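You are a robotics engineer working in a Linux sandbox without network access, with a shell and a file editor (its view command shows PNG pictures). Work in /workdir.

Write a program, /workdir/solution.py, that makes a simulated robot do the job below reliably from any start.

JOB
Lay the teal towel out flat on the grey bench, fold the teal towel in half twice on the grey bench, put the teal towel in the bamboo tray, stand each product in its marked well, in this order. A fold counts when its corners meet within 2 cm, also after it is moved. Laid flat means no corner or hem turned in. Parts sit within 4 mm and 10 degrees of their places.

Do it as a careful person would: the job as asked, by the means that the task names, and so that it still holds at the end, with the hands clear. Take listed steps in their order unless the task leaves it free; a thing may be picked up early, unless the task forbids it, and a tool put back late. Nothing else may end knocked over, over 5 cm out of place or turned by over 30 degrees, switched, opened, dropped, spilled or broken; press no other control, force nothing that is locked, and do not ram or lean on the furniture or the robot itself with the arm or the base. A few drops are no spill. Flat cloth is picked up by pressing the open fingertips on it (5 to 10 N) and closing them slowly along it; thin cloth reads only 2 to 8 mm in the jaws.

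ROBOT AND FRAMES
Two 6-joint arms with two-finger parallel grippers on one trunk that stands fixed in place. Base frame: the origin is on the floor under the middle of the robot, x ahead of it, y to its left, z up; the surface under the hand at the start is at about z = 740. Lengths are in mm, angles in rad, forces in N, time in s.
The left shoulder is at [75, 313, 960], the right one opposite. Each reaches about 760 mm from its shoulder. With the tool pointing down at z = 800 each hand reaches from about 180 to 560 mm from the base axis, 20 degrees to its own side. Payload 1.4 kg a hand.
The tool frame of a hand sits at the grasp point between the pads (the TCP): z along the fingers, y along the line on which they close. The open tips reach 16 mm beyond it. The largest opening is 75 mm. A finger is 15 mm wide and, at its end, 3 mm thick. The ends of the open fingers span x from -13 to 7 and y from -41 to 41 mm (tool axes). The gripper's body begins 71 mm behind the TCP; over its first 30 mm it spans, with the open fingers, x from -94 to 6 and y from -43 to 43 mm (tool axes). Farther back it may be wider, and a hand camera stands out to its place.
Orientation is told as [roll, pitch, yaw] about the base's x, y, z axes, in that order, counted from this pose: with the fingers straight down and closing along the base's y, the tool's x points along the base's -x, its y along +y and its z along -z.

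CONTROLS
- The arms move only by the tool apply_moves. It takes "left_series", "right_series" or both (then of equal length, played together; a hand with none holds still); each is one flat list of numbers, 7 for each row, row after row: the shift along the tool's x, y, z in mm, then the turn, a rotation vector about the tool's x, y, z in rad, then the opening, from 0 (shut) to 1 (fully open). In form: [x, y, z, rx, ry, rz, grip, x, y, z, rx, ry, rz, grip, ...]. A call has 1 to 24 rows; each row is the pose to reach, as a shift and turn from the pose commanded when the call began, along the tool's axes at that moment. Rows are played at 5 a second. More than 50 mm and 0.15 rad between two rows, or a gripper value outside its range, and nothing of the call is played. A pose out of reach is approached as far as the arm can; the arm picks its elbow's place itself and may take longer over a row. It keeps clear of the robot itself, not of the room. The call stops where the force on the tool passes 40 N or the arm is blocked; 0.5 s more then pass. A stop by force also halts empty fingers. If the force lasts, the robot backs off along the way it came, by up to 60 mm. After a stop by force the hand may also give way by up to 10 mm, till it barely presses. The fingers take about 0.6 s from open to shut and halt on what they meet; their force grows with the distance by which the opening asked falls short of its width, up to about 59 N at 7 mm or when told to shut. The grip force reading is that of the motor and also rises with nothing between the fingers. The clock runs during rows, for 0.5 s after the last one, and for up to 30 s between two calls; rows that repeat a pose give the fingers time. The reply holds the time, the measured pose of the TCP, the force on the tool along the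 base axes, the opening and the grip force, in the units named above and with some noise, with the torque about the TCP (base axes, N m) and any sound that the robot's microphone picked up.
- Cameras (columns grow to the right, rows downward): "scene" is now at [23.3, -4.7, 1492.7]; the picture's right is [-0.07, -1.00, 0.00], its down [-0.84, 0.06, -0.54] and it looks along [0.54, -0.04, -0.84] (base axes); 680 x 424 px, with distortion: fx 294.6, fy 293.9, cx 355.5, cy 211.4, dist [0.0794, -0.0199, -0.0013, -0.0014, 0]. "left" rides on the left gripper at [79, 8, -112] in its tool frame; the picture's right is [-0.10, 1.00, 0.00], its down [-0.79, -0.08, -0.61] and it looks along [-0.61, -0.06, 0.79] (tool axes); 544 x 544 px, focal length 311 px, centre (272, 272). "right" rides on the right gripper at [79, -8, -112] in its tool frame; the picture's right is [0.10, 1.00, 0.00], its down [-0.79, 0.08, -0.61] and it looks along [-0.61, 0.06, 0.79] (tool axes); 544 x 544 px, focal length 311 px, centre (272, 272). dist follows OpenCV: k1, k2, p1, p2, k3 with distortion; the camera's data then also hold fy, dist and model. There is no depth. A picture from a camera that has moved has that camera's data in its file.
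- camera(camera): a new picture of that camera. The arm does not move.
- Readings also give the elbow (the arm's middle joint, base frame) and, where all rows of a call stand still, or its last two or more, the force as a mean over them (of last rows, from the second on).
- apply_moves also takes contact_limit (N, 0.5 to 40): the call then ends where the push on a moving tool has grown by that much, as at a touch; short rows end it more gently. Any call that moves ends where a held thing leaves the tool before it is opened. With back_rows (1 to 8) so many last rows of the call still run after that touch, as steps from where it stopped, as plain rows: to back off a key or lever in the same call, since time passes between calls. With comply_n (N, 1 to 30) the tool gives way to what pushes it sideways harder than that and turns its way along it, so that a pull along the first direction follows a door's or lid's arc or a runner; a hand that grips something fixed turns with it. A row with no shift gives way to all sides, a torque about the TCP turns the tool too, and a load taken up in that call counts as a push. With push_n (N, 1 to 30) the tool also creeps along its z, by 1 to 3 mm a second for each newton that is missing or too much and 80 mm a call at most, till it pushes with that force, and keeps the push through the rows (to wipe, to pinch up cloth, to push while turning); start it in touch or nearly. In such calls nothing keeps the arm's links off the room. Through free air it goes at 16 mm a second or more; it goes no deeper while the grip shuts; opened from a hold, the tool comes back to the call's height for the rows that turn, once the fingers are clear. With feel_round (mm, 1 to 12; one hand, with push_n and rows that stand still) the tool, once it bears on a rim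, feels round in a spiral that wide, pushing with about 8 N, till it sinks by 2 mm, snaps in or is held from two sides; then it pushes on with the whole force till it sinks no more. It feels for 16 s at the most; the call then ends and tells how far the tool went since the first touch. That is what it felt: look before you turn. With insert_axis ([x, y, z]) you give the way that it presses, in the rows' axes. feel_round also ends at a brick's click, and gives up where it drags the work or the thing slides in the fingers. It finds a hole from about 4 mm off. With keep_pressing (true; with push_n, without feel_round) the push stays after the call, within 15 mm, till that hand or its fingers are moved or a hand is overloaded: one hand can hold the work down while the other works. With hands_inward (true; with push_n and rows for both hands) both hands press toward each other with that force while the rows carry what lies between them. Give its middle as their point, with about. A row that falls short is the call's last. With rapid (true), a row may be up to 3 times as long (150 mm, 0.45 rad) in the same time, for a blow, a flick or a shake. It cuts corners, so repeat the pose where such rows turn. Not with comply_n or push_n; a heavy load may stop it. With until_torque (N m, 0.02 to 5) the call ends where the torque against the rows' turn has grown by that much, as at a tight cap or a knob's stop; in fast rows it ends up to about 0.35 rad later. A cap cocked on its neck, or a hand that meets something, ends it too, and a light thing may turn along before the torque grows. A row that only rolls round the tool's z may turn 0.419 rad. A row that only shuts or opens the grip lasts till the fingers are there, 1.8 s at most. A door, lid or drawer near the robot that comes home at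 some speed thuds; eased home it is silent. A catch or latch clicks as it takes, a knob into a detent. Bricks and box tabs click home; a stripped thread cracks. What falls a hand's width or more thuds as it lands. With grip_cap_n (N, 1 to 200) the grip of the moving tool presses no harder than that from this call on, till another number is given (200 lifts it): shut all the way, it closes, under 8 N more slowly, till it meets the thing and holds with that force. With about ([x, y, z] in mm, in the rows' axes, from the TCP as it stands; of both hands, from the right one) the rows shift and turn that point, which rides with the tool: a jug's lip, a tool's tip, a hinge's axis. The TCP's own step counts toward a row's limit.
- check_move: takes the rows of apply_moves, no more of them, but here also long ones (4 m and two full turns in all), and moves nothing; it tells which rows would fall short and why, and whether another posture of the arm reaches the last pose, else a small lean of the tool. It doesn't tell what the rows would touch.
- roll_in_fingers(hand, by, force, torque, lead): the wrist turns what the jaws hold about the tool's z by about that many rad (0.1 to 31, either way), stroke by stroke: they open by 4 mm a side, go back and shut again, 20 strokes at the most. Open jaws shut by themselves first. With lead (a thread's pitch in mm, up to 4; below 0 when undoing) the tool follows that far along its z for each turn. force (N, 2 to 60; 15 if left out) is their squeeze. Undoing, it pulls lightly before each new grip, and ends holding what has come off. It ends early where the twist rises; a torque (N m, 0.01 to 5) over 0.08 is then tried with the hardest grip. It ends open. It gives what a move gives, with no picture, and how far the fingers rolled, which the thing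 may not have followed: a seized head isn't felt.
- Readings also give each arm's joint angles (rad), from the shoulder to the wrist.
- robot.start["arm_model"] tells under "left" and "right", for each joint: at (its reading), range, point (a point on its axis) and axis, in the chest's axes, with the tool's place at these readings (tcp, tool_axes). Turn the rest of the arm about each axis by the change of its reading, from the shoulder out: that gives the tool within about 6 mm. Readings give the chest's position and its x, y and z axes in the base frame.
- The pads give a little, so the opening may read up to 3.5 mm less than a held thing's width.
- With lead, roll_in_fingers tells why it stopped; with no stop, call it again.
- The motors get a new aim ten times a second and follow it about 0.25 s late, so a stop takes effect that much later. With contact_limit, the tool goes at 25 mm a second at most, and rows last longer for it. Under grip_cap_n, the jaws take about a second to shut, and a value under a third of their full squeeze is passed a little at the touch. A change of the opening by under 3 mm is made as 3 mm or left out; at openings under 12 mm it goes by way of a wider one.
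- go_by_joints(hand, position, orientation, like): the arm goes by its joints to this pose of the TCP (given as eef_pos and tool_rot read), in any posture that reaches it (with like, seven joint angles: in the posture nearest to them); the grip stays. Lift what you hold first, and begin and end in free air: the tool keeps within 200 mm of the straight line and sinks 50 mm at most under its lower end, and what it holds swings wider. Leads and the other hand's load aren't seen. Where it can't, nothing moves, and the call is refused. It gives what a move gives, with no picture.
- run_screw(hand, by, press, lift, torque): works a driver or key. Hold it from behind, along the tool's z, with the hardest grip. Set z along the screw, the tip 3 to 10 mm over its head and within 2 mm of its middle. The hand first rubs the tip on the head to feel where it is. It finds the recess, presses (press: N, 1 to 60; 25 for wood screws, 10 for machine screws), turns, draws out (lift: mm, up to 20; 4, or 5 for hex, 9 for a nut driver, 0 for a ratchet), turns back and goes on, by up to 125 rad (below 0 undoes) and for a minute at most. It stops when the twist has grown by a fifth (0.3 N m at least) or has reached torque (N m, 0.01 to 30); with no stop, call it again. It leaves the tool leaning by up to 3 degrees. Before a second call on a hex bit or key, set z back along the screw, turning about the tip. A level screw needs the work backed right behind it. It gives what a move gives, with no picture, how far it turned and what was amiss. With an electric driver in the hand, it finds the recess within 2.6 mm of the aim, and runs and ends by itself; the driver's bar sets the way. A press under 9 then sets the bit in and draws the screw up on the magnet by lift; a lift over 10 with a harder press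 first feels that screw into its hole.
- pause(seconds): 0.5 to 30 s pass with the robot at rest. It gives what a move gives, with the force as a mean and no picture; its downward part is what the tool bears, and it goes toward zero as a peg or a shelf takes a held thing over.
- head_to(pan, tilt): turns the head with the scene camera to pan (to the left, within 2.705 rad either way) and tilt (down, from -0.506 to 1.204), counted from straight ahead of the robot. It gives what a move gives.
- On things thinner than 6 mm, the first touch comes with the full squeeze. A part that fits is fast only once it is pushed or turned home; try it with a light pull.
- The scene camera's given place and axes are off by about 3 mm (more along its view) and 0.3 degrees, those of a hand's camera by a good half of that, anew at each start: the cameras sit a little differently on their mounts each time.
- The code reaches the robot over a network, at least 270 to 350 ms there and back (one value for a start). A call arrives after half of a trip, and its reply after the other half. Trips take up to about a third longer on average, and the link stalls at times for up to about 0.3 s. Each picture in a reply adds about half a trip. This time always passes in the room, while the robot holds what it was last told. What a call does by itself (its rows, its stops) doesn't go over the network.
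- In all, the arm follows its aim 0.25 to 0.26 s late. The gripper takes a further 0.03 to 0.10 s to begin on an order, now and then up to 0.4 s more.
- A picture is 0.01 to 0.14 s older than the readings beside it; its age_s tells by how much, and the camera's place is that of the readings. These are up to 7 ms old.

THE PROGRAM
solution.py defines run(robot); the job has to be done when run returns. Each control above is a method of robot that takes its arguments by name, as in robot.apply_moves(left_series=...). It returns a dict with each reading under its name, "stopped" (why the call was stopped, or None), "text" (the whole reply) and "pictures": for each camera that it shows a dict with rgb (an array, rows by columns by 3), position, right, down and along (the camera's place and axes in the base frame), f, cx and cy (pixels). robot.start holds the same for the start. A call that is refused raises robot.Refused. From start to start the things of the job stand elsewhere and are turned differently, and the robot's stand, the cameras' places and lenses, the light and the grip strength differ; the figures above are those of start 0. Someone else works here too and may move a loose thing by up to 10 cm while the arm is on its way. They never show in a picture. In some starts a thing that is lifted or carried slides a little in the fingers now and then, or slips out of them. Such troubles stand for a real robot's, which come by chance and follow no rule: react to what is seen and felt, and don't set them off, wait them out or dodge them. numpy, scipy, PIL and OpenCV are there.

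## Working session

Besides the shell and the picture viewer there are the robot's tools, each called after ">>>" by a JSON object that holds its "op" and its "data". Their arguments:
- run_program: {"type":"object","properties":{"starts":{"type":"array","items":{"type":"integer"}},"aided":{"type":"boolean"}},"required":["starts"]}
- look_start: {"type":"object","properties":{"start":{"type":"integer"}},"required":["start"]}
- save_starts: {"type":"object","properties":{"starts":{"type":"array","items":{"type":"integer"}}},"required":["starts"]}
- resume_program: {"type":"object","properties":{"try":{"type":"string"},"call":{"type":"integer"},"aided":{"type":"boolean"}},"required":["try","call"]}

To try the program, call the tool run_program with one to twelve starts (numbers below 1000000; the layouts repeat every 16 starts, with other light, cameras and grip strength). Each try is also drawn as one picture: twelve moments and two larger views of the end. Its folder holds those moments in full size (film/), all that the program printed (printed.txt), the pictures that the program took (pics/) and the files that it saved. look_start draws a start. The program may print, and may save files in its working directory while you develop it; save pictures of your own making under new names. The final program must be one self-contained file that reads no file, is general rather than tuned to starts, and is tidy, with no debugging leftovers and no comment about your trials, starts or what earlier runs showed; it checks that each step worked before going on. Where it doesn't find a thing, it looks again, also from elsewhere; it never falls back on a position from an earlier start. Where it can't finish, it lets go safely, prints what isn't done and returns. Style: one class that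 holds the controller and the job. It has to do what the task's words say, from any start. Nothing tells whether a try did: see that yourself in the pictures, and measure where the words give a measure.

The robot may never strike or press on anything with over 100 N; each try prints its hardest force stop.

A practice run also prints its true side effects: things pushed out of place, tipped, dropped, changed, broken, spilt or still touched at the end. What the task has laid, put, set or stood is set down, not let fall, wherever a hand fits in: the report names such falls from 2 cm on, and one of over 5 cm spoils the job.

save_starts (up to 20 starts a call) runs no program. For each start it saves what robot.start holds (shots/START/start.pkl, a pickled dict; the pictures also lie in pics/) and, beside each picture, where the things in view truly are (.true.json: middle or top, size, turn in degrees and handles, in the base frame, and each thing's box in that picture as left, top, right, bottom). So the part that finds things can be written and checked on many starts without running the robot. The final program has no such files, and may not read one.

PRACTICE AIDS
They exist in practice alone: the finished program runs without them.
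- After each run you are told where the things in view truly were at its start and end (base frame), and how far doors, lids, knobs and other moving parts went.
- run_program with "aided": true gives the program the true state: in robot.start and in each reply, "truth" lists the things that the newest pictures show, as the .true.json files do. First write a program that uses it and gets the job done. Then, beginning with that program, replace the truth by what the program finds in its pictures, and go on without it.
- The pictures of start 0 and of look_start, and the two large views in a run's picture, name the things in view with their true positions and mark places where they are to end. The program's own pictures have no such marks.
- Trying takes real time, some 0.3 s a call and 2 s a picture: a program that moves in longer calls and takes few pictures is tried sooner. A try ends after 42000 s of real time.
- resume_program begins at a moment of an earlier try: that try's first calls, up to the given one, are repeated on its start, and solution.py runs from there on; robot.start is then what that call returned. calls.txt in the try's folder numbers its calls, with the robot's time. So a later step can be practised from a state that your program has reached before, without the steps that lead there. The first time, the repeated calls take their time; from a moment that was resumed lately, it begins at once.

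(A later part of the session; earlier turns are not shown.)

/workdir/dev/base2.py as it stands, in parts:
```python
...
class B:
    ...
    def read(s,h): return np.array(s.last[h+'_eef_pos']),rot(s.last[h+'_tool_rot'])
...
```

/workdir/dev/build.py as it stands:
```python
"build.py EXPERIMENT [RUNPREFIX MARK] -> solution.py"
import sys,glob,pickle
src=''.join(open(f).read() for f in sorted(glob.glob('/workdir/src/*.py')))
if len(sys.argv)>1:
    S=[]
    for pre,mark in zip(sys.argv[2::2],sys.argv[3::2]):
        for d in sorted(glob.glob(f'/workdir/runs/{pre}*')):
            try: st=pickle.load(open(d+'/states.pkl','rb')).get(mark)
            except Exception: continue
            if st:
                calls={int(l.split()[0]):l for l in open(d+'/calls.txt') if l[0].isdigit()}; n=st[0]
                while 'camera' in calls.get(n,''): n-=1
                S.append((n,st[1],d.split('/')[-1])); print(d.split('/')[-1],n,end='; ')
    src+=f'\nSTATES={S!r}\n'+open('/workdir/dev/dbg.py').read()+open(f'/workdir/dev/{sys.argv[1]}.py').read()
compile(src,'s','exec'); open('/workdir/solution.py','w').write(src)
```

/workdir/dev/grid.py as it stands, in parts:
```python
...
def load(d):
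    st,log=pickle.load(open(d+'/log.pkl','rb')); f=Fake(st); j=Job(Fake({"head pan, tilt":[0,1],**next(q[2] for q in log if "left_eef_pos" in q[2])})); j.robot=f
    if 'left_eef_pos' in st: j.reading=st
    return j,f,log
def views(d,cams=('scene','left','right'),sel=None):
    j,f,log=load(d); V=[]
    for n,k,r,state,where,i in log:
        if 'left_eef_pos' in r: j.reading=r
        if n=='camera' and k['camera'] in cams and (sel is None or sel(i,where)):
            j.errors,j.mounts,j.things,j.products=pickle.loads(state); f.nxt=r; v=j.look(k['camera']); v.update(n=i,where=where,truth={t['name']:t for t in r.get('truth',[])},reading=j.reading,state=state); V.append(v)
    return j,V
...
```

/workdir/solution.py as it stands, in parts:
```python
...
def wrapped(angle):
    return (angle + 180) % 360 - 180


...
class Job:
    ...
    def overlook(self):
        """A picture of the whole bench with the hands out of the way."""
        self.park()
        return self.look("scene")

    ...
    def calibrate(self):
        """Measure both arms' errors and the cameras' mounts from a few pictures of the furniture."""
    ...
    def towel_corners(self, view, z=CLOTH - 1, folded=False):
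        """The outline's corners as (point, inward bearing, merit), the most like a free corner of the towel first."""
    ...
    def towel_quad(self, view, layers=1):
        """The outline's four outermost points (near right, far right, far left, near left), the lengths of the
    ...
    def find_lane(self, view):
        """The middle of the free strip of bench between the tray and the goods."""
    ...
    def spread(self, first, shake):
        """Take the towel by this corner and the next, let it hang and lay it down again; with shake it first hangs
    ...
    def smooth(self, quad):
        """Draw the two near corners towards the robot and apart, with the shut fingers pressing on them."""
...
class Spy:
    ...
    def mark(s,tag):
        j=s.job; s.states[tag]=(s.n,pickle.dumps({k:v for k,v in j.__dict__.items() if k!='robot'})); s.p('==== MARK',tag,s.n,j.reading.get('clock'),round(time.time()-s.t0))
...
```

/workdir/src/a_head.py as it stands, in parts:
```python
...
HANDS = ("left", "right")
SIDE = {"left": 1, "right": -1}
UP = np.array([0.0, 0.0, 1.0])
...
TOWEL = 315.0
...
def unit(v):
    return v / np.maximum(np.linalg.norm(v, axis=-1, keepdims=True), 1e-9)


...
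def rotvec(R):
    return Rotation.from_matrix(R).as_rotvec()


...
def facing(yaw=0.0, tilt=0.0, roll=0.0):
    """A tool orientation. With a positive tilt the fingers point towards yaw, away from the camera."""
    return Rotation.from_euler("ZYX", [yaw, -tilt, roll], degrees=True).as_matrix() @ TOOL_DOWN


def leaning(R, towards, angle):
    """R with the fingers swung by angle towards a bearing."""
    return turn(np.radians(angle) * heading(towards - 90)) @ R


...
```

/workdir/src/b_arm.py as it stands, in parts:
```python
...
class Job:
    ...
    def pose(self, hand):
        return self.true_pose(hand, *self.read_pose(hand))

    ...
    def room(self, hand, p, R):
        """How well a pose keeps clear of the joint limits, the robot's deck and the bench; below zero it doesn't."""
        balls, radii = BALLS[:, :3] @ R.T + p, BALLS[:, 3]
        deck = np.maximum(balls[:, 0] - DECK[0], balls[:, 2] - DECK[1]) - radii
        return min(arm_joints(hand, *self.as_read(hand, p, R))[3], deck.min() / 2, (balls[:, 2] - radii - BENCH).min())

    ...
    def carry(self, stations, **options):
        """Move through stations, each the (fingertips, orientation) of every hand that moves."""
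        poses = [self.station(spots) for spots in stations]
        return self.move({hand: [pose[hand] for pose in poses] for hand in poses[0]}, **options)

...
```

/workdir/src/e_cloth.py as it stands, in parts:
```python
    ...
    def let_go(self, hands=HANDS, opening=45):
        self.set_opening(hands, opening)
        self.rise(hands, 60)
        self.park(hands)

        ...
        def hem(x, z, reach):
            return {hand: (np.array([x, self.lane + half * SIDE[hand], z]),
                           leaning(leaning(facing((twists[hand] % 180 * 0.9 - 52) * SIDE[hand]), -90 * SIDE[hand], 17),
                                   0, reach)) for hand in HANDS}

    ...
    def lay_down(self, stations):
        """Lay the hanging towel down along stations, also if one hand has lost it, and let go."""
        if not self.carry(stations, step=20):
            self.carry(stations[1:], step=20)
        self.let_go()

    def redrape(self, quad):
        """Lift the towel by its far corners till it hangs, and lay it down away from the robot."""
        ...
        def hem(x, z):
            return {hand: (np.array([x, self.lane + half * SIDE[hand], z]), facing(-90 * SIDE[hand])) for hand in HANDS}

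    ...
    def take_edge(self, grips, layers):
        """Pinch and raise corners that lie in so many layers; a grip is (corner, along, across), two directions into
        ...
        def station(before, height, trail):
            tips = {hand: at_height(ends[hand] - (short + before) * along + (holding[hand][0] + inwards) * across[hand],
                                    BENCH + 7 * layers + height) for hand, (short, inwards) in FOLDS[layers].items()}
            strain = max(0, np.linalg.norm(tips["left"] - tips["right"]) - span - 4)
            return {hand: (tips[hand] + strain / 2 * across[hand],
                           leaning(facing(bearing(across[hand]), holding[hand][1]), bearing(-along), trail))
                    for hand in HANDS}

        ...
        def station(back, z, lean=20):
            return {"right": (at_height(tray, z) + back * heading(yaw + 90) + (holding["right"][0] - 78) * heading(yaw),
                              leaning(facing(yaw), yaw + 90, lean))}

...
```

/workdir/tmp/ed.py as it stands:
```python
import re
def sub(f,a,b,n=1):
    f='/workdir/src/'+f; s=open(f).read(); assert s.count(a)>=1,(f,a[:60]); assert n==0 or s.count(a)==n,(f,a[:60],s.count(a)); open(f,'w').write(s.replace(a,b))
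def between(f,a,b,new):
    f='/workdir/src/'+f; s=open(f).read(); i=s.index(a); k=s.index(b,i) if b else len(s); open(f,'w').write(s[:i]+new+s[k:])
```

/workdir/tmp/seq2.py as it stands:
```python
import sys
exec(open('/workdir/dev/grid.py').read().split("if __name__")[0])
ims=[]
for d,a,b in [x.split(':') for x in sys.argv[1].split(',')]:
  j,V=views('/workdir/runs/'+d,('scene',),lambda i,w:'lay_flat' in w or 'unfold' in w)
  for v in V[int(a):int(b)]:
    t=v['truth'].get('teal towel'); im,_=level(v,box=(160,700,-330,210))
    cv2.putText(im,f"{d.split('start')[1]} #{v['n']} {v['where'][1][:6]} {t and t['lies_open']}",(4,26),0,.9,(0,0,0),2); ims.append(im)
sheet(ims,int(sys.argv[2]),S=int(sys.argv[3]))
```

View /workdir/tmp/a.png

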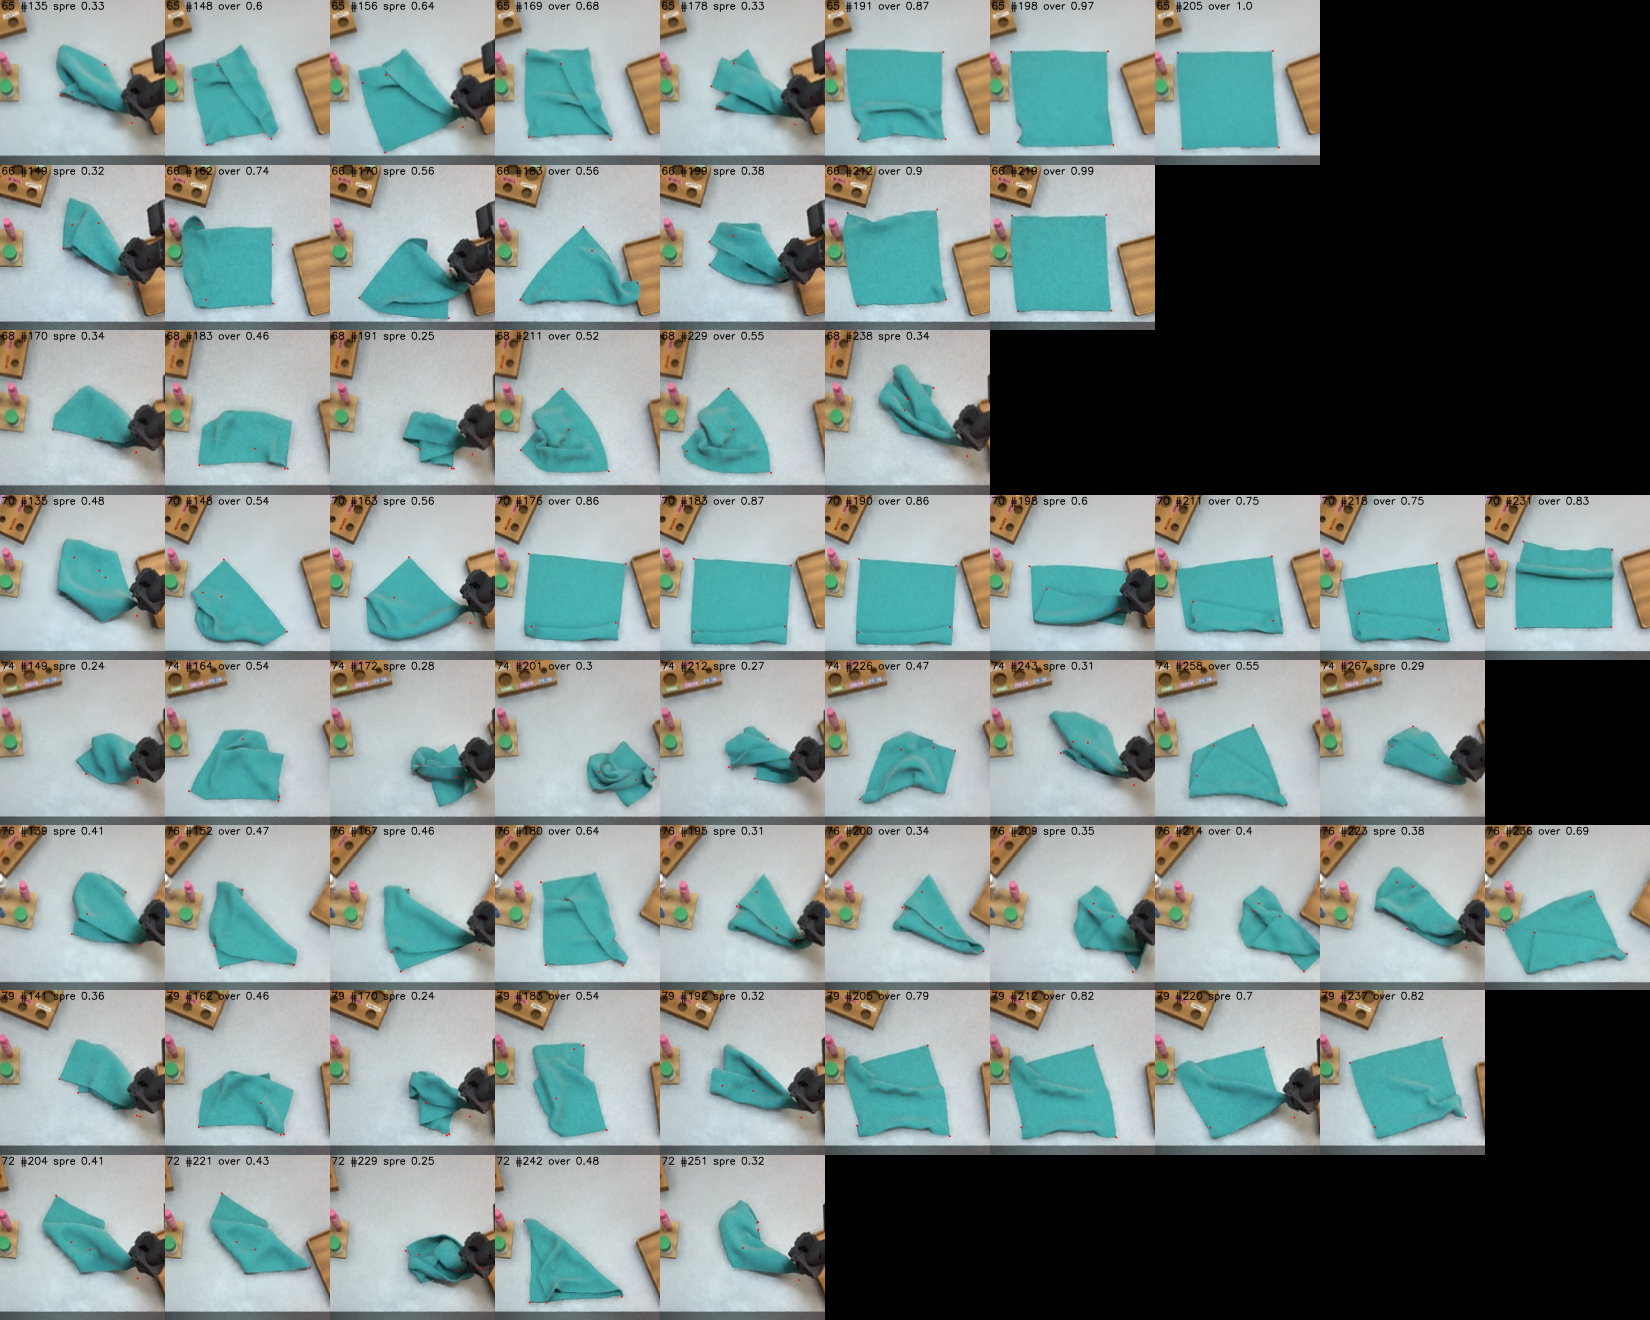

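```bash
cd /workdir; cat > tmp/tr.py <<'E'
import sys,pickle,glob,numpy as np
np.set_printoptions(suppress=True,linewidth=220)
for d in sorted(glob.glob(f'/workdir/runs/{sys.argv[1]}*')):
    st,log=pickle.load(open(d+'/log.pkl','rb')); out=[]; prev=None; last=None
    for n,k,r,state,where,i in log:
        t={t['name']:t for t in r.get('truth',[])}.get('teal towel')
        if not t: continue
        c=np.array(t['own_corners'])
        inn='put_in_tray' in where or (prev and where[-1] in('take_edge','let_go','pinch','rise') )
        if inn:
            if not prev: order=np.argsort(last[:,2]); c0=last[order]; out.append(f'\n{d[-2:]}')
            cc=c[order]
            if n=='apply_moves' and where[0]!='travel' and 'travel' not in where: out.append(f"{where[0][:5]}/{where[1][:5]} g{r['right_finger_gap']} A{(cc[0]-c0[0])[:2].astype(int)} {((cc[1:]-cc[0])-(c0[1:]-c0[0]))[:,1].astype(int)}")
        prev=inn; last=c
    print(' | '.join(out),end='')
E
python3 tmp/tr.py 063 | cut -c1-330
```

```text
65 | press/pinch g66.0 A[0 0] [0 0 0] | press/pinch g66.0 A[0 0] [ 0 -1  0] | pinch/take_ g15.6 A[2 0] [1 0 0] | carry/rise g15.6 A[ 3 -1] [0 0 1] | carry/drape g15.0 A[  54 -229] [2 4 7] | carry/drape g14.8 A[  89 -328] [1 1 5] | set_o/let_g g54.8 A[  89 -328] [0 1 6] | carry/rise g54.8 A[  89 -328] [1 1 6] | 
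65 | press/pinch g66.0 A[0 0] [0 0 0] | press/pinch g66.0 A[0 0] [0 0 0] | pinch/take_ g10.8 A[-12 -20] [-1 -1  0] | carry/rise g10.8 A[-14 -24] [-1 -1  0] | carry/drape g10.0 A[  24 -260] [1 2 8] | carry/drape g10.0 A[  59 -359] [-3 -3  2] | set_o/let_g g54.6 A[  59 -359] [-4 -4  2] | carry/rise g54.6 A[  59 -359] [-4 -4  2]
66 | press/pinch g66.0 A[0 0] [0 0 0] | press/pinch g66.0 A[0 0] [0 0 0] | pinch/take_ g8.3 A[ 0 11] [-1  0 -3] | carry/rise g8.0 A[ 0 11] [-1 -1 -3] | carry/drape g7.9 A[   9 -192] [-13 -15 -16] | carry/drape g7.9 A[  31 -278] [-19 -25 -26] | set_o/let_g g55.4 A[  31 -278] [-19 -25 -25] | carry/rise g55.4 A[  31 -278] [-19 -25 
66 | press/pinch g66.0 A[0 0] [0 0 0] | press/pinch g66.0 A[0 0] [-1  0 -1] | pinch/take_ g13.6 A[-6 -6] [-2  0  2] | carry/rise g13.4 A[ -8 -19] [-2  1  5] | carry/drape g13.1 A[ -15 -243] [-9  3 13] | carry/drape g13.1 A[  10 -330] [-12  -5   4] | set_o/let_g g55.4 A[  10 -330] [-12  -5   4] | carry/rise g55.4 A[  10 -330] [-1
67 | press/pinch g65.8 A[0 0] [0 0 0] | press/pinch g66.0 A[0 0] [ 0  0 -1] | pinch/take_ g8.7 A[0 5] [0 0 0] | carry/rise g8.1 A[0 6] [-2 -2 -2] | carry/drape g7.8 A[  74 -227] [-1 -2  0] | carry/drape g7.8 A[  28 -316] [-8 -9 -8] | set_o/let_g g55.2 A[  28 -316] [-8 -9 -8] | carry/rise g55.2 A[  28 -316] [-8 -9 -8]
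68 | press/pinch g66.0 A[0 0] [0 0 0] | press/pinch g66.0 A[0 0] [0 0 0] | pinch/take_ g8.8 A[0 1] [0 0 0] | carry/rise g8.4 A[0 1] [-1  0  0] | carry/drape g8.1 A[  12 -243] [-2  0  2] | carry/drape g8.1 A[  40 -358] [-19 -21 -18] | set_o/let_g g55.0 A[  40 -358] [-18 -21 -18] | carry/rise g55.0 A[  40 -358] [-18 -21 -18]
70 | press/pinch g66.0 A[0 0] [0 0 0] | press/pinch g66.0 A[0 0] [0 0 0] | pinch/take_ g8.8 A[-3  0] [-1  0  0] | carry/rise g8.6 A[-3 -1] [-1  0  0] | carry/drape g8.2 A[  44 -227] [-2  0  2] | carry/drape g8.2 A[  75 -307] [-19 -20 -18] | set_o/let_g g55.2 A[  75 -307] [-19 -19 -18] | carry/rise g55.2 A[  75 -307] [-19 -19 -18
70 | press/pinch g66.0 A[0 0] [0 0 0] | press/pinch g66.0 A[0 0] [0 0 0] | pinch/take_ g12.6 A[-5  4] [ 0 -1 -1] | carry/rise g12.4 A[-5  2] [ 1  0 -1] | carry/drape g8.6 A[  46 -230] [16  2  2] | carry/drape g8.6 A[  80 -333] [36  0 -6] | set_o/let_g g55.2 A[  80 -333] [36  0 -5] | carry/rise g55.2 A[  80 -333] [36  0 -5]
72 | press/pinch g66.3 A[0 0] [0 0 0] | press/pinch g66.3 A[0 0] [0 0 0] | pinch/take_ g13.6 A[-5 -9] [-1 -1  0] | carry/rise g13.3 A[-7 -8] [-1  0  1] | carry/drape g12.9 A[ -29 -260] [-1  4  7] | carry/drape g12.9 A[  18 -365] [-2 -3  2] | set_o/let_g g55.4 A[  17 -365] [-2 -3  2] | carry/rise g55.4 A[  17 -365] [-2 -3  3]
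74 | press/pinch g65.5 A[0 0] [0 0 0] | press/pinch g65.5 A[0 0] [0 0 0] | pinch/take_ g8.8 A[-2  3] [-1  0  0] | carry/rise g8.5 A[-2  2] [0 0 0] | carry/drape g8.4 A[  32 -244] [0 1 3] | carry/drape g8.4 A[  77 -385] [-16 -16 -13] | set_o/let_g g55.2 A[  77 -385] [-16 -16 -12] | carry/rise g55.2 A[  77 -385] [-16 -16 -12]
76 | press/pinch g66.0 A[0 0] [0 0 0] | press/pinch g66.0 A[0 0] [ 0 -1  0] | pinch/take_ g8.3 A[-14   3] [-2 -2 -1] | carry/rise g8.1 A[-18  -2] [-3 -2  0] | carry/drape g7.8 A[  65 -239] [-3 -1  4] | carry/drape g7.5 A[  27 -332] [-10  -5  -2] | set_o/let_g g55.1 A[  27 -332] [-10  -5  -2] | carry/rise g55.1 A[  27 -332] [-10 
77 | press/pinch g65.9 A[0 0] [0 0 0] | press/pinch g65.9 A[ 0 -1] [1 1 1] | pinch/take_ g8.9 A[-9  0] [0 1 2] | carry/rise g8.5 A[-9 -1] [-1  0  1] | carry/drape g8.1 A[ -14 -229] [ 2 -1  1] | carry/drape g8.1 A[ -37 -324] [ -6 -13 -11] | set_o/let_g g54.8 A[ -37 -324] [ -6 -13 -11] | carry/rise g54.8 A[ -37 -324] [ -6 -13 -11]
79 | press/pinch g65.7 A[0 0] [0 0 0] | press/pinch g65.7 A[0 0] [ 0 -1  0] | pinch/take_ g9.0 A[-11  -2] [-3 -3 -1] | carry/rise g8.8 A[-11  -7] [-5 -4 -1] | carry/drape g8.8 A[  -4 -254] [-4 -2  4] | carry/drape g8.8 A[  17 -370] [-16 -14  -7] | set_o/let_g g54.5 A[  17 -369] [-17 -15  -7] | carry/rise g54.5 A[  17 -369] [-16 
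```

```bash
cd /workdir; cat > tmp/mv.py <<'E'
import sys,pickle,glob,numpy as np
for d in sorted(glob.glob(f'/workdir/runs/{sys.argv[1]}*')):
    st,log=pickle.load(open(d+'/log.pkl','rb')); pos={}
    for n,k,r,state,where,i in log:
        for t in r.get('truth',[]):
            if 'small' in t['name'] or 'bamboo' in t['name'] or 'caddy' in t['name']:
                c=np.array(t['centre'])
                if t['name'] in pos and np.linalg.norm(c-pos[t['name']])>2.5: print(d[-2:],i,t['name'][:12],pos[t['name']],c,where,r.get('left_eef_pos'))
                pos[t['name']]=c
E
python3 tmp/mv.py 063; grep -n -A22 "MARK turned" runs/063_start77/out.txt | head -3;  tail -32 runs/063_start77/out.txt | cut -c1-200
```

```text
73 491 bamboo tray [ 383. -418.  751.] [ 389. -422.  751.] ['set_opening', 'let_go', 'spread'] [255.9, 476.7, 965.3]
76 240 small mask j [390. 137. 769.] [397. 142. 769.] ['press', 'pinch', 'take_edge'] [349.7, 125.2, 779.0]
76 241 small mask j [397. 142. 769.] [402. 144. 769.] ['press', 'pinch', 'take_edge'] [349.6, 126.0, 768.9]
77 188 small toner  [462. 271. 788.] [457. 273. 789.] ['pinch', 'take_edge', 'fold'] [471.3, 117.1, 786.4]
77 189 small toner  [457. 273. 789.] [460. 272. 788.] ['carry', 'rise', 'take_edge'] [467.8, 122.9, 805.5]
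77 194 small toner  [460. 272. 788.] [460. 276. 789.] ['pinch', 'take_edge', 'fold'] [463.2, 105.8, 765.7]
77 196 small toner  [460. 276. 789.] [460. 272. 788.] ['shift', 'take_edge', 'fold'] [462.6, 106.3, 818.1]
77 200 small toner  [460. 273. 788.] [434. 313. 762.] ['pinch', 'take_edge', 'fold'] [468.1, 99.8, 763.4]
125:==== MARK turned 75 180.4 413
126-TW turned [[236.0, -78.0, 748.0], [514.0, -41.0, 748.0], [495.0, 111.0, 748.0], [199.0, 72.0, 748.0]] [280. 154. 300. 154.] 0.47168099229548077 [[198.0, 72.0, 749.0], [199.0, 60.0, 764.0], [494.0, 113.0, 754.0], [505.0, 107.0, 744.0]]
127-76 186.2 carry/travel/take_edge l tips [486.4  92.6 811.5] err [ 1.6 -0.1  2.6] [0.3 0.  0.3] F [-0.7, -0.6, 1.0] gap 75.1
186 448.8 press/pinch/take_edge l tips [484.4 104.4 770.3] err [ 3.  -0.8  7.4] [ 0.6 -0.4  0.2] F [2.4, -1.9, 4.0] gap 54.0
186 448.8 press/pinch/take_edge r tips [502.1 -10.6 768.4] err [ 2.9 -2.1  5.4] [ 0.1 -0.6  0.2] F [0.3, -0.2, 0.3] gap 54.0
187 450.6 press/pinch/take_edge l tips [489.  106.8 763.7] err [10.2  0.7 29.1] [ 2.2 -1.6  1.2] F [1.7, -2.0, 12.9] gap 54.0
187 450.6 press/pinch/take_edge r tips [499.6  -8.1 750.6] err [ 3.4 -1.8 15.6] [ 0.1 -0.4 -0.2] F [1.8, -1.4, 5.0] gap 53.6
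188 454.4 pinch/take_edge/fold l tips [459.1 107.4 765.5] err [ 3.9  6.2 31.9] [4.6 0.  1.6] F [4.7, -0.6, 13.8] gap 0.0
188 454.4 pinch/take_edge/fold r tips [482.   -5.9 750.1] err [ 9.   5.3 15.4] [ 2.  -1.6 -0.3] F [3.8, 0.4, 4.2] gap 6.7
SWEEP {'right': 10, 'left': 22}
189 455.8 carry/rise/take_edge l tips [455.  112.3 785.4] err [-3.8  4.6 -7.8] [1.7 1.  0.1] F [1.0, -0.9, -1.4] gap 0.0
189 455.8 carry/rise/take_edge r tips [480.   -5.8 773.5] err [-1.8  0.  -4.7] [0.5 0.6 0.3] F [10.7, 3.4, -2.2] gap 6.7
190 457.1 shift/take_edge/fold l tips [458.  107.9 819.5] err [-1.   0.5 -3.9] [0.5 0.1 0. ] F [-2.5, -0.2, -0.4] gap 75.1
191 cam left look/take_edge/fold [[198, 50, 750], [498, 104, 769], [507, 101, 758], [199, 52, 745]] 790.0 0.45
192 459.4 press/pinch/take_edge l tips [481.9 103.7 769.9] err [3.4 2.4 7. ] [ 0.9 -0.4  0.8] F [1.6, 0.7, 4.4] gap 59.9
193 461.2 press/pinch/take_edge l tips [486.8 107.6 761.4] err [11.3  8.4 26.9] [ 3.6 -2.   2. ] F [3.7, -0.3, 12.6] gap 59.9
194 464.9 pinch/take_edge/fold l tips [449.5  95.2 745.3] err [ 1.   2.6 11.1] [1.3 0.4 0.9] F [-0.9, 0.0, 3.5] gap 0.0
SWEEP {'left': 22}
195 466.2 carry/rise/take_edge l tips [446.8  95.9 766.1] err [-2.7  0.5 -7.2] [0.9 0.7 0.1] F [8.9, 0.2, -3.5] gap 0.0
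196 467.4 shift/take_edge/fold l tips [449.1  95.4 798.3] err [-0.3  0.1 -5. ] [0.3 0.5 0.2] F [-2.1, 0.3, 0.1] gap 75.1
197 cam left look/take_edge/fold [[198, 50, 751], [499, 104, 767], [508, 99, 756], [199, 52, 745]] 790.0 0.45
198 469.6 press/pinch/take_edge l tips [476.9 101.7 770. ] err [-0.   2.4  7.1] [0.9 0.5 0.9] F [8.2, -1.0, 3.0] gap 65.9
199 471.5 press/pinch/take_edge l tips [480.7 104.1 761.1] err [ 3.4  7.  26.6] [ 3.  -0.1  2. ] F [-1.8, 0.4, 12.5] gap 65.9
200 475.2 pinch/take_edge/fold l tips [453.   88.3 743.6] err [ 5.1 -1.2  9. ] [-1.1 -0.5  0.6] F [6.3, 0.5, 2.2] gap 0.0
SWEEP {'left': 22}
201 476.4 carry/rise/take_edge l tips [450.8  88.3 766.2] err [-2.1  0.1 -5.6] [-0.6  0.9  0.2] F [-2.9, -0.1, -2.2] gap 0.0
202 477.7 shift/take_edge/fold l tips [452.9  87.7 799.3] err [ 0.  -0.5 -2.4] [-0.7  0.4  0.1] F [13.7, -1.5, -2.2] gap 75.1
203 479.1 set_opening/let_go/fold l tips [452.8  88.5 798.6] err [-0.1  0.4 -3.1] [-0.6  0.5  0.2] F [2.9, 0.1, -0.6] gap 45.1
203 479.1 set_opening/let_go/fold r tips [480.7  -6.6 774.1] err [-1.2 -0.8 -4. ] [0.3 0.3 0.1] F [3.3, 0.5, -1.6] gap 44.8
204 480.6 carry/rise/let_go l tips [451.6  87.8 854.9] err [-1.  -0.9 -3.8] [ 0.3  0.5 -0.5] F [-3.6, 1.1, -1.1] gap 45.1
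204 480.6 carry/rise/let_go r tips [479.8  -5.4 831.5] err [-0.9  1.2 -2.6] [0.  0.1 0.2] F [5.4, 1.9, -2.4] gap 44.8
205 484.7 carry/travel/park l tips [259.4 470.  942.7] err [-0.6  0.  -1.3] [-0.2 -0.2  0.1] F [0.6, 0.2, -0.5] gap 45.1
205 484.7 carry/travel/park r tips [ 262.  -468.1  943.6] err [ 1.8  1.9 -0.4] [-0.  -0.5 -0.1] F [-0.4, 0.7, -0.8] gap 44.8
206 cam scene look/overlook/tw [[198, 50, 751], [498, 105, 762], [506, 106, 747], [199, 52, 745]] 765.0 0.48
TW f2 [[246.0, -94.0, 752.0], [515.0, -42.0, 752.0], [499.0, 106.0, 752.0], [198.0, 52.0, 752.0]] [274. 149. 306. 153.] 0.46666290165140484 [[198.0, 50.0, 751.0], [498.0, 105.0, 762.0], [506.0, 106.0,
```

```bash
cd /workdir; cat > tmp/cl.py <<'E'
import sys
exec(open('/workdir/dev/grid.py').read().split("if __name__")[0])
np.set_printoptions(suppress=True,precision=1,linewidth=200)
for d in sys.argv[1].split(','):
    j,f,log=load('/workdir/runs/'+d); pos={}
    for n,k,r,state,where,i in log:
        if 'left_eef_pos' not in r: continue
        j.reading=r; j.errors,j.mounts,j.things,j.products=pickle.loads(state)
        for t in r.get('truth',[]):
            if 'toner' in t['name'] or 'mask' in t['name']:
                c=np.array(t['centre']); p,R=j.pose('left')
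                if t['name'] in pos and np.linalg.norm(c-pos[t['name']])>1.5:
                    h=t['size'][2]; pts=np.array([c+z*UP for z in np.linspace(-h/2,h/2,3)])
                    print(d,i,t['name'][6:11],where[0],'in tool: foot,mid,top',((pts-p)@R).round().tolist(),'tilt',np.degrees(np.arccos(-R[2,2])).round(),'cam',(p+R@[92,0,-115]).round(),c)
                pos[t['name']]=c
E
python3 tmp/cl.py 063_start77,063_start76,062_start21,062_start22,062_start27,062_start29
```

```text
063_start77 188 toner pinch in tool: foot,mid,top [[134.0, 48.0, -70.0], [116.0, 29.0, -101.0], [99.0, 10.0, -131.0]] tilt 41.0 cam [448. 256. 825.] [457. 273. 789.]
063_start77 189 toner carry in tool: foot,mid,top [[135.0, 56.0, -59.0], [116.0, 36.0, -88.0], [97.0, 16.0, -117.0]] tilt 44.0 cam [449. 264. 837.] [460. 272. 788.]
063_start77 194 toner pinch in tool: foot,mid,top [[125.0, 45.0, -107.0], [107.0, 23.0, -135.0], [89.0, 1.0, -163.0]] tilt 46.0 cam [443. 247. 795.] [460. 276. 789.]
063_start77 196 toner shift in tool: foot,mid,top [[148.0, 70.0, -68.0], [129.0, 48.0, -96.0], [110.0, 26.0, -123.0]] tilt 47.0 cam [445. 248. 845.] [460. 272. 788.]
063_start77 200 toner pinch in tool: foot,mid,top [[180.0, 37.0, -117.0], [160.0, 14.0, -143.0], [141.0, -10.0, -169.0]] tilt 49.0 cam [449. 243. 785.] [434. 313. 762.]
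063_start76 240 mask  press in tool: foot,mid,top [[-6.0, 58.0, 27.0], [-6.0, 56.0, 6.0], [-6.0, 54.0, -15.0]] tilt 5.0 cam [316. 214. 894.] [397. 142. 769.]
063_start76 241 mask  press in tool: foot,mid,top [[-7.0, 62.0, 17.0], [-7.0, 60.0, -4.0], [-7.0, 58.0, -25.0]] tilt 5.0 cam [315. 215. 884.] [402. 144. 769.]
062_start21 82 toner pinch in tool: foot,mid,top [[119.0, 5.0, -76.0], [97.0, -10.0, -105.0], [74.0, -26.0, -134.0]] tilt 43.0 cam [479. 146. 794.] [465. 143. 788.]
062_start21 83 toner carry in tool: foot,mid,top [[131.0, 26.0, -60.0], [110.0, 9.0, -90.0], [89.0, -8.0, -119.0]] tilt 42.0 cam [464. 145. 821.] [459. 144. 789.]
062_start21 84 toner carry in tool: foot,mid,top [[175.0, 95.0, 3.0], [153.0, 95.0, -30.0], [130.0, 94.0, -62.0]] tilt 34.0 cam [373. 133. 895.] [465. 143. 788.]
062_start22 81 toner press in tool: foot,mid,top [[148.0, 14.0, -50.0], [126.0, 9.0, -82.0], [103.0, 5.0, -115.0]] tilt 36.0 cam [461. 162. 835.] [463. 171. 788.]
062_start22 82 toner press in tool: foot,mid,top [[153.0, -6.0, -62.0], [128.0, -6.0, -94.0], [103.0, -6.0, -125.0]] tilt 38.0 cam [482. 152. 829.] [474. 165. 790.]
062_start22 83 toner pinch in tool: foot,mid,top [[149.0, 25.0, -61.0], [126.0, 14.0, -92.0], [103.0, 3.0, -123.0]] tilt 39.0 cam [463. 152. 832.] [463. 166. 790.]
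062_start22 84 toner carry in tool: foot,mid,top [[170.0, 26.0, -63.0], [143.0, 12.0, -89.0], [116.0, -2.0, -116.0]] tilt 49.0 cam [471. 158. 843.] [461. 174. 788.]
062_start22 89 toner pinch in tool: foot,mid,top [[132.0, 12.0, -87.0], [109.0, -4.0, -116.0], [86.0, -20.0, -144.0]] tilt 44.0 cam [464. 160. 796.] [454. 172. 788.]
062_start27 84 toner pinch in tool: foot,mid,top [[114.0, 54.0, -100.0], [91.0, 40.0, -129.0], [67.0, 26.0, -158.0]] tilt 43.0 cam [439. 157. 792.] [478. 174. 788.]
062_start29 82 toner pinch in tool: foot,mid,top [[93.0, 24.0, -67.0], [70.0, 10.0, -97.0], [48.0, -3.0, -127.0]] tilt 41.0 cam [447. 296. 794.] [460. 269. 789.]
062_start29 83 toner carry in tool: foot,mid,top [[109.0, 36.0, -51.0], [87.0, 20.0, -81.0], [66.0, 5.0, -111.0]] tilt 42.0 cam [448. 294. 819.] [460. 271. 788.]
```

```bash
cd /workdir; python3 - <<'E'
exec(open('/workdir/tmp/ed.py').read())
between('e_cloth.py','        self.carry([hem(330, 880, 10)','    def lay_down','''        self.carry([hem(330, 880, 10), hem(450, 1025, 25), hem(530, 1045, 38)], step=30)
        self.lay_down([hem(440, 890, 20), hem(325, 778, 5), hem(275, 757, -5), hem(250, 753, -12), hem(250, 741, -12)])
        return True

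''')
between('e_cloth.py','    def redrape','    def smooth','''    def redrape(self, quad, far):
        """Lift the towel by its far or its near corners till it hangs free, and lay it down again. The way down
        starts at a shallow slope, so that the lower hem trails and isn't tucked under."""
        right, left = quad[[1, 2] if far else [0, 3]]
        across = unit(left - right)
        along = np.cross(UP, across) * (1 if far else -1)
        holding = self.take_edge({"right": (right, along, across), "left": (left, along, -across)}, 1)
        if holding is None:
            return self.let_go()
        half = (TOWEL - sum(inset for inset, _ in holding.values())) / 2 - 6
        if far:
            way = [(450, 850, 0), (330, 1045, 0), (212, 1050, -10), (285, 1000, -5), (505, 775, 0), (525, 751, 0)]
        else:
            way = [(320, 850, 10), (470, 1045, 35), (595, 1050, 55), (520, 1000, 45), (300, 775, 10), (280, 751, 0)]
        stations = [{hand: (np.array([x, self.lane + half * SIDE[hand], z]), leaning(facing(-90 * SIDE[hand]), 0, lean))
                     for hand in HANDS} for x, z, lean in way]
        self.carry(stations[:3], step=30, rest=5)
        self.lay_down(stations[3:])

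''')
E
python3 dev/build.py x16 && python3 - <<'E'
import sys; sys.argv=['']
exec(open('/workdir/dev/grid.py').read().split("if __name__")[0])
j,V=views('/workdir/runs/062_start25',('scene',),lambda i,w:i<20)
for lane in (-124,-60,68):
    print(lane)
    for x,z,lean in [(450, 850, 0), (330, 1045, 0), (212, 1050, -10), (285, 1000, -5), (505, 775, 0), (525, 751, 0),(230,745,5),(320, 850, 10), (470, 1045, 35), (595, 1050, 55), (520, 1000, 45), (300, 775, 10), (280, 751, 0)]:
        st={hand:(np.array([x,lane+135*SIDE[hand],z]),leaning(facing(-90*SIDE[hand]),0,lean)) for hand in HANDS}
        P=j.station(st); print((x,z),[round(j.room(h,*P[h])) for h in HANDS],[round(np.degrees(np.linalg.norm(rotvec(P[h][1]@st[h][1].T)))) for h in HANDS],end='; ')
    print()
E
```

```text
-124
(450, 850) [8, 33] [7, 0]; (330, 1045) [10, 4] [21, 7]; (212, 1050) [4, 5] [21, 28]; (285, 1000) [8, 3] [14, 0]; (505, 775) [10, 29] [14, 0]; (525, 751) [5, 23] [14, 0]; (230, 745) [10, 10] [5, 5]; (320, 850) [39, 36] [5, 5]; (470, 1045) [6, 40] [6, 0]; (595, 1050) [8, 34] [6, 0]; (520, 1000) [14, 37] [0, 0]; (300, 775) [36, 23] [5, 5]; (280, 751) [40, 27] [5, 5]; 
-60
(450, 850) [10, 30] [0, 0]; (330, 1045) [3, 4] [15, 7]; (212, 1050) [4, 4] [21, 21]; (285, 1000) [10, 4] [14, 0]; (505, 775) [11, 23] [7, 0]; (525, 751) [6, 17] [7, 0]; (230, 745) [10, 10] [10, 10]; (320, 850) [44, 42] [5, 5]; (470, 1045) [15, 39] [0, 0]; (595, 1050) [16, 39] [0, 0]; (520, 1000) [29, 44] [0, 0]; (300, 775) [36, 30] [5, 5]; (280, 751) [40, 33] [5, 5]; 
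68
(450, 850) [24, 13] [0, 0]; (330, 1045) [5, 9] [14, 14]; (212, 1050) [4, 3] [34, 14]; (285, 1000) [3, 8] [9, 7]; (505, 775) [19, 14] [0, 7]; (525, 751) [14, 8] [0, 7]; (230, 745) [10, 10] [10, 10]; (320, 850) [46, 49] [5, 5]; (470, 1045) [33, 18] [0, 0]; (595, 1050) [35, 18] [0, 0]; (520, 1000) [43, 32] [0, 0]; (300, 775) [34, 36] [5, 5]; (280, 751) [38, 40] [5, 5]; 
```

```bash
cd /workdir; cat > dev/x17.py <<'E'
def st(j,s,tag):
    v=j.overlook(); t=s.truth['teal towel']; c=np.array(t['own_corners']); q,L,a=j.towel_quad(v)
    d=np.linalg.norm(q[:,None,:2]-c[:,:2],axis=-1).min(1)
    print(tag,int(100*a),'/'.join(str(int(x)) for x in d if 1) if d.max()>9 else 'ok',end=' | '); return q,a
def main(j,s):
    j.calibrate(); j.lane=j.find_lane(j.overlook()); s.mark('cal')
    cs=j.towel_corners(j.overlook()); j.spread(max(cs,key=lambda c:c[2]-abs(wrapped(c[1]-10))/12),False)
    q,a=st(j,s,'spread')
    for far in (False,True,False,True):
        if a<.55: break
        j.redrape(q,far); q,a=st(j,s,'FAR' if far else 'NEAR')
        if a>.7 and far: j.smooth(q); q,a=st(j,s,'s')
E
sed -i "s/lambda i,w:'lay_flat' in w or 'unfold' in w/lambda i,w:'lay_flat' in w or 'st' in w/" tmp/seq2.py
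python3 dev/build.py x17 && grep -c "def redrape(self, quad, far)" solution.py
```

```text
1
```

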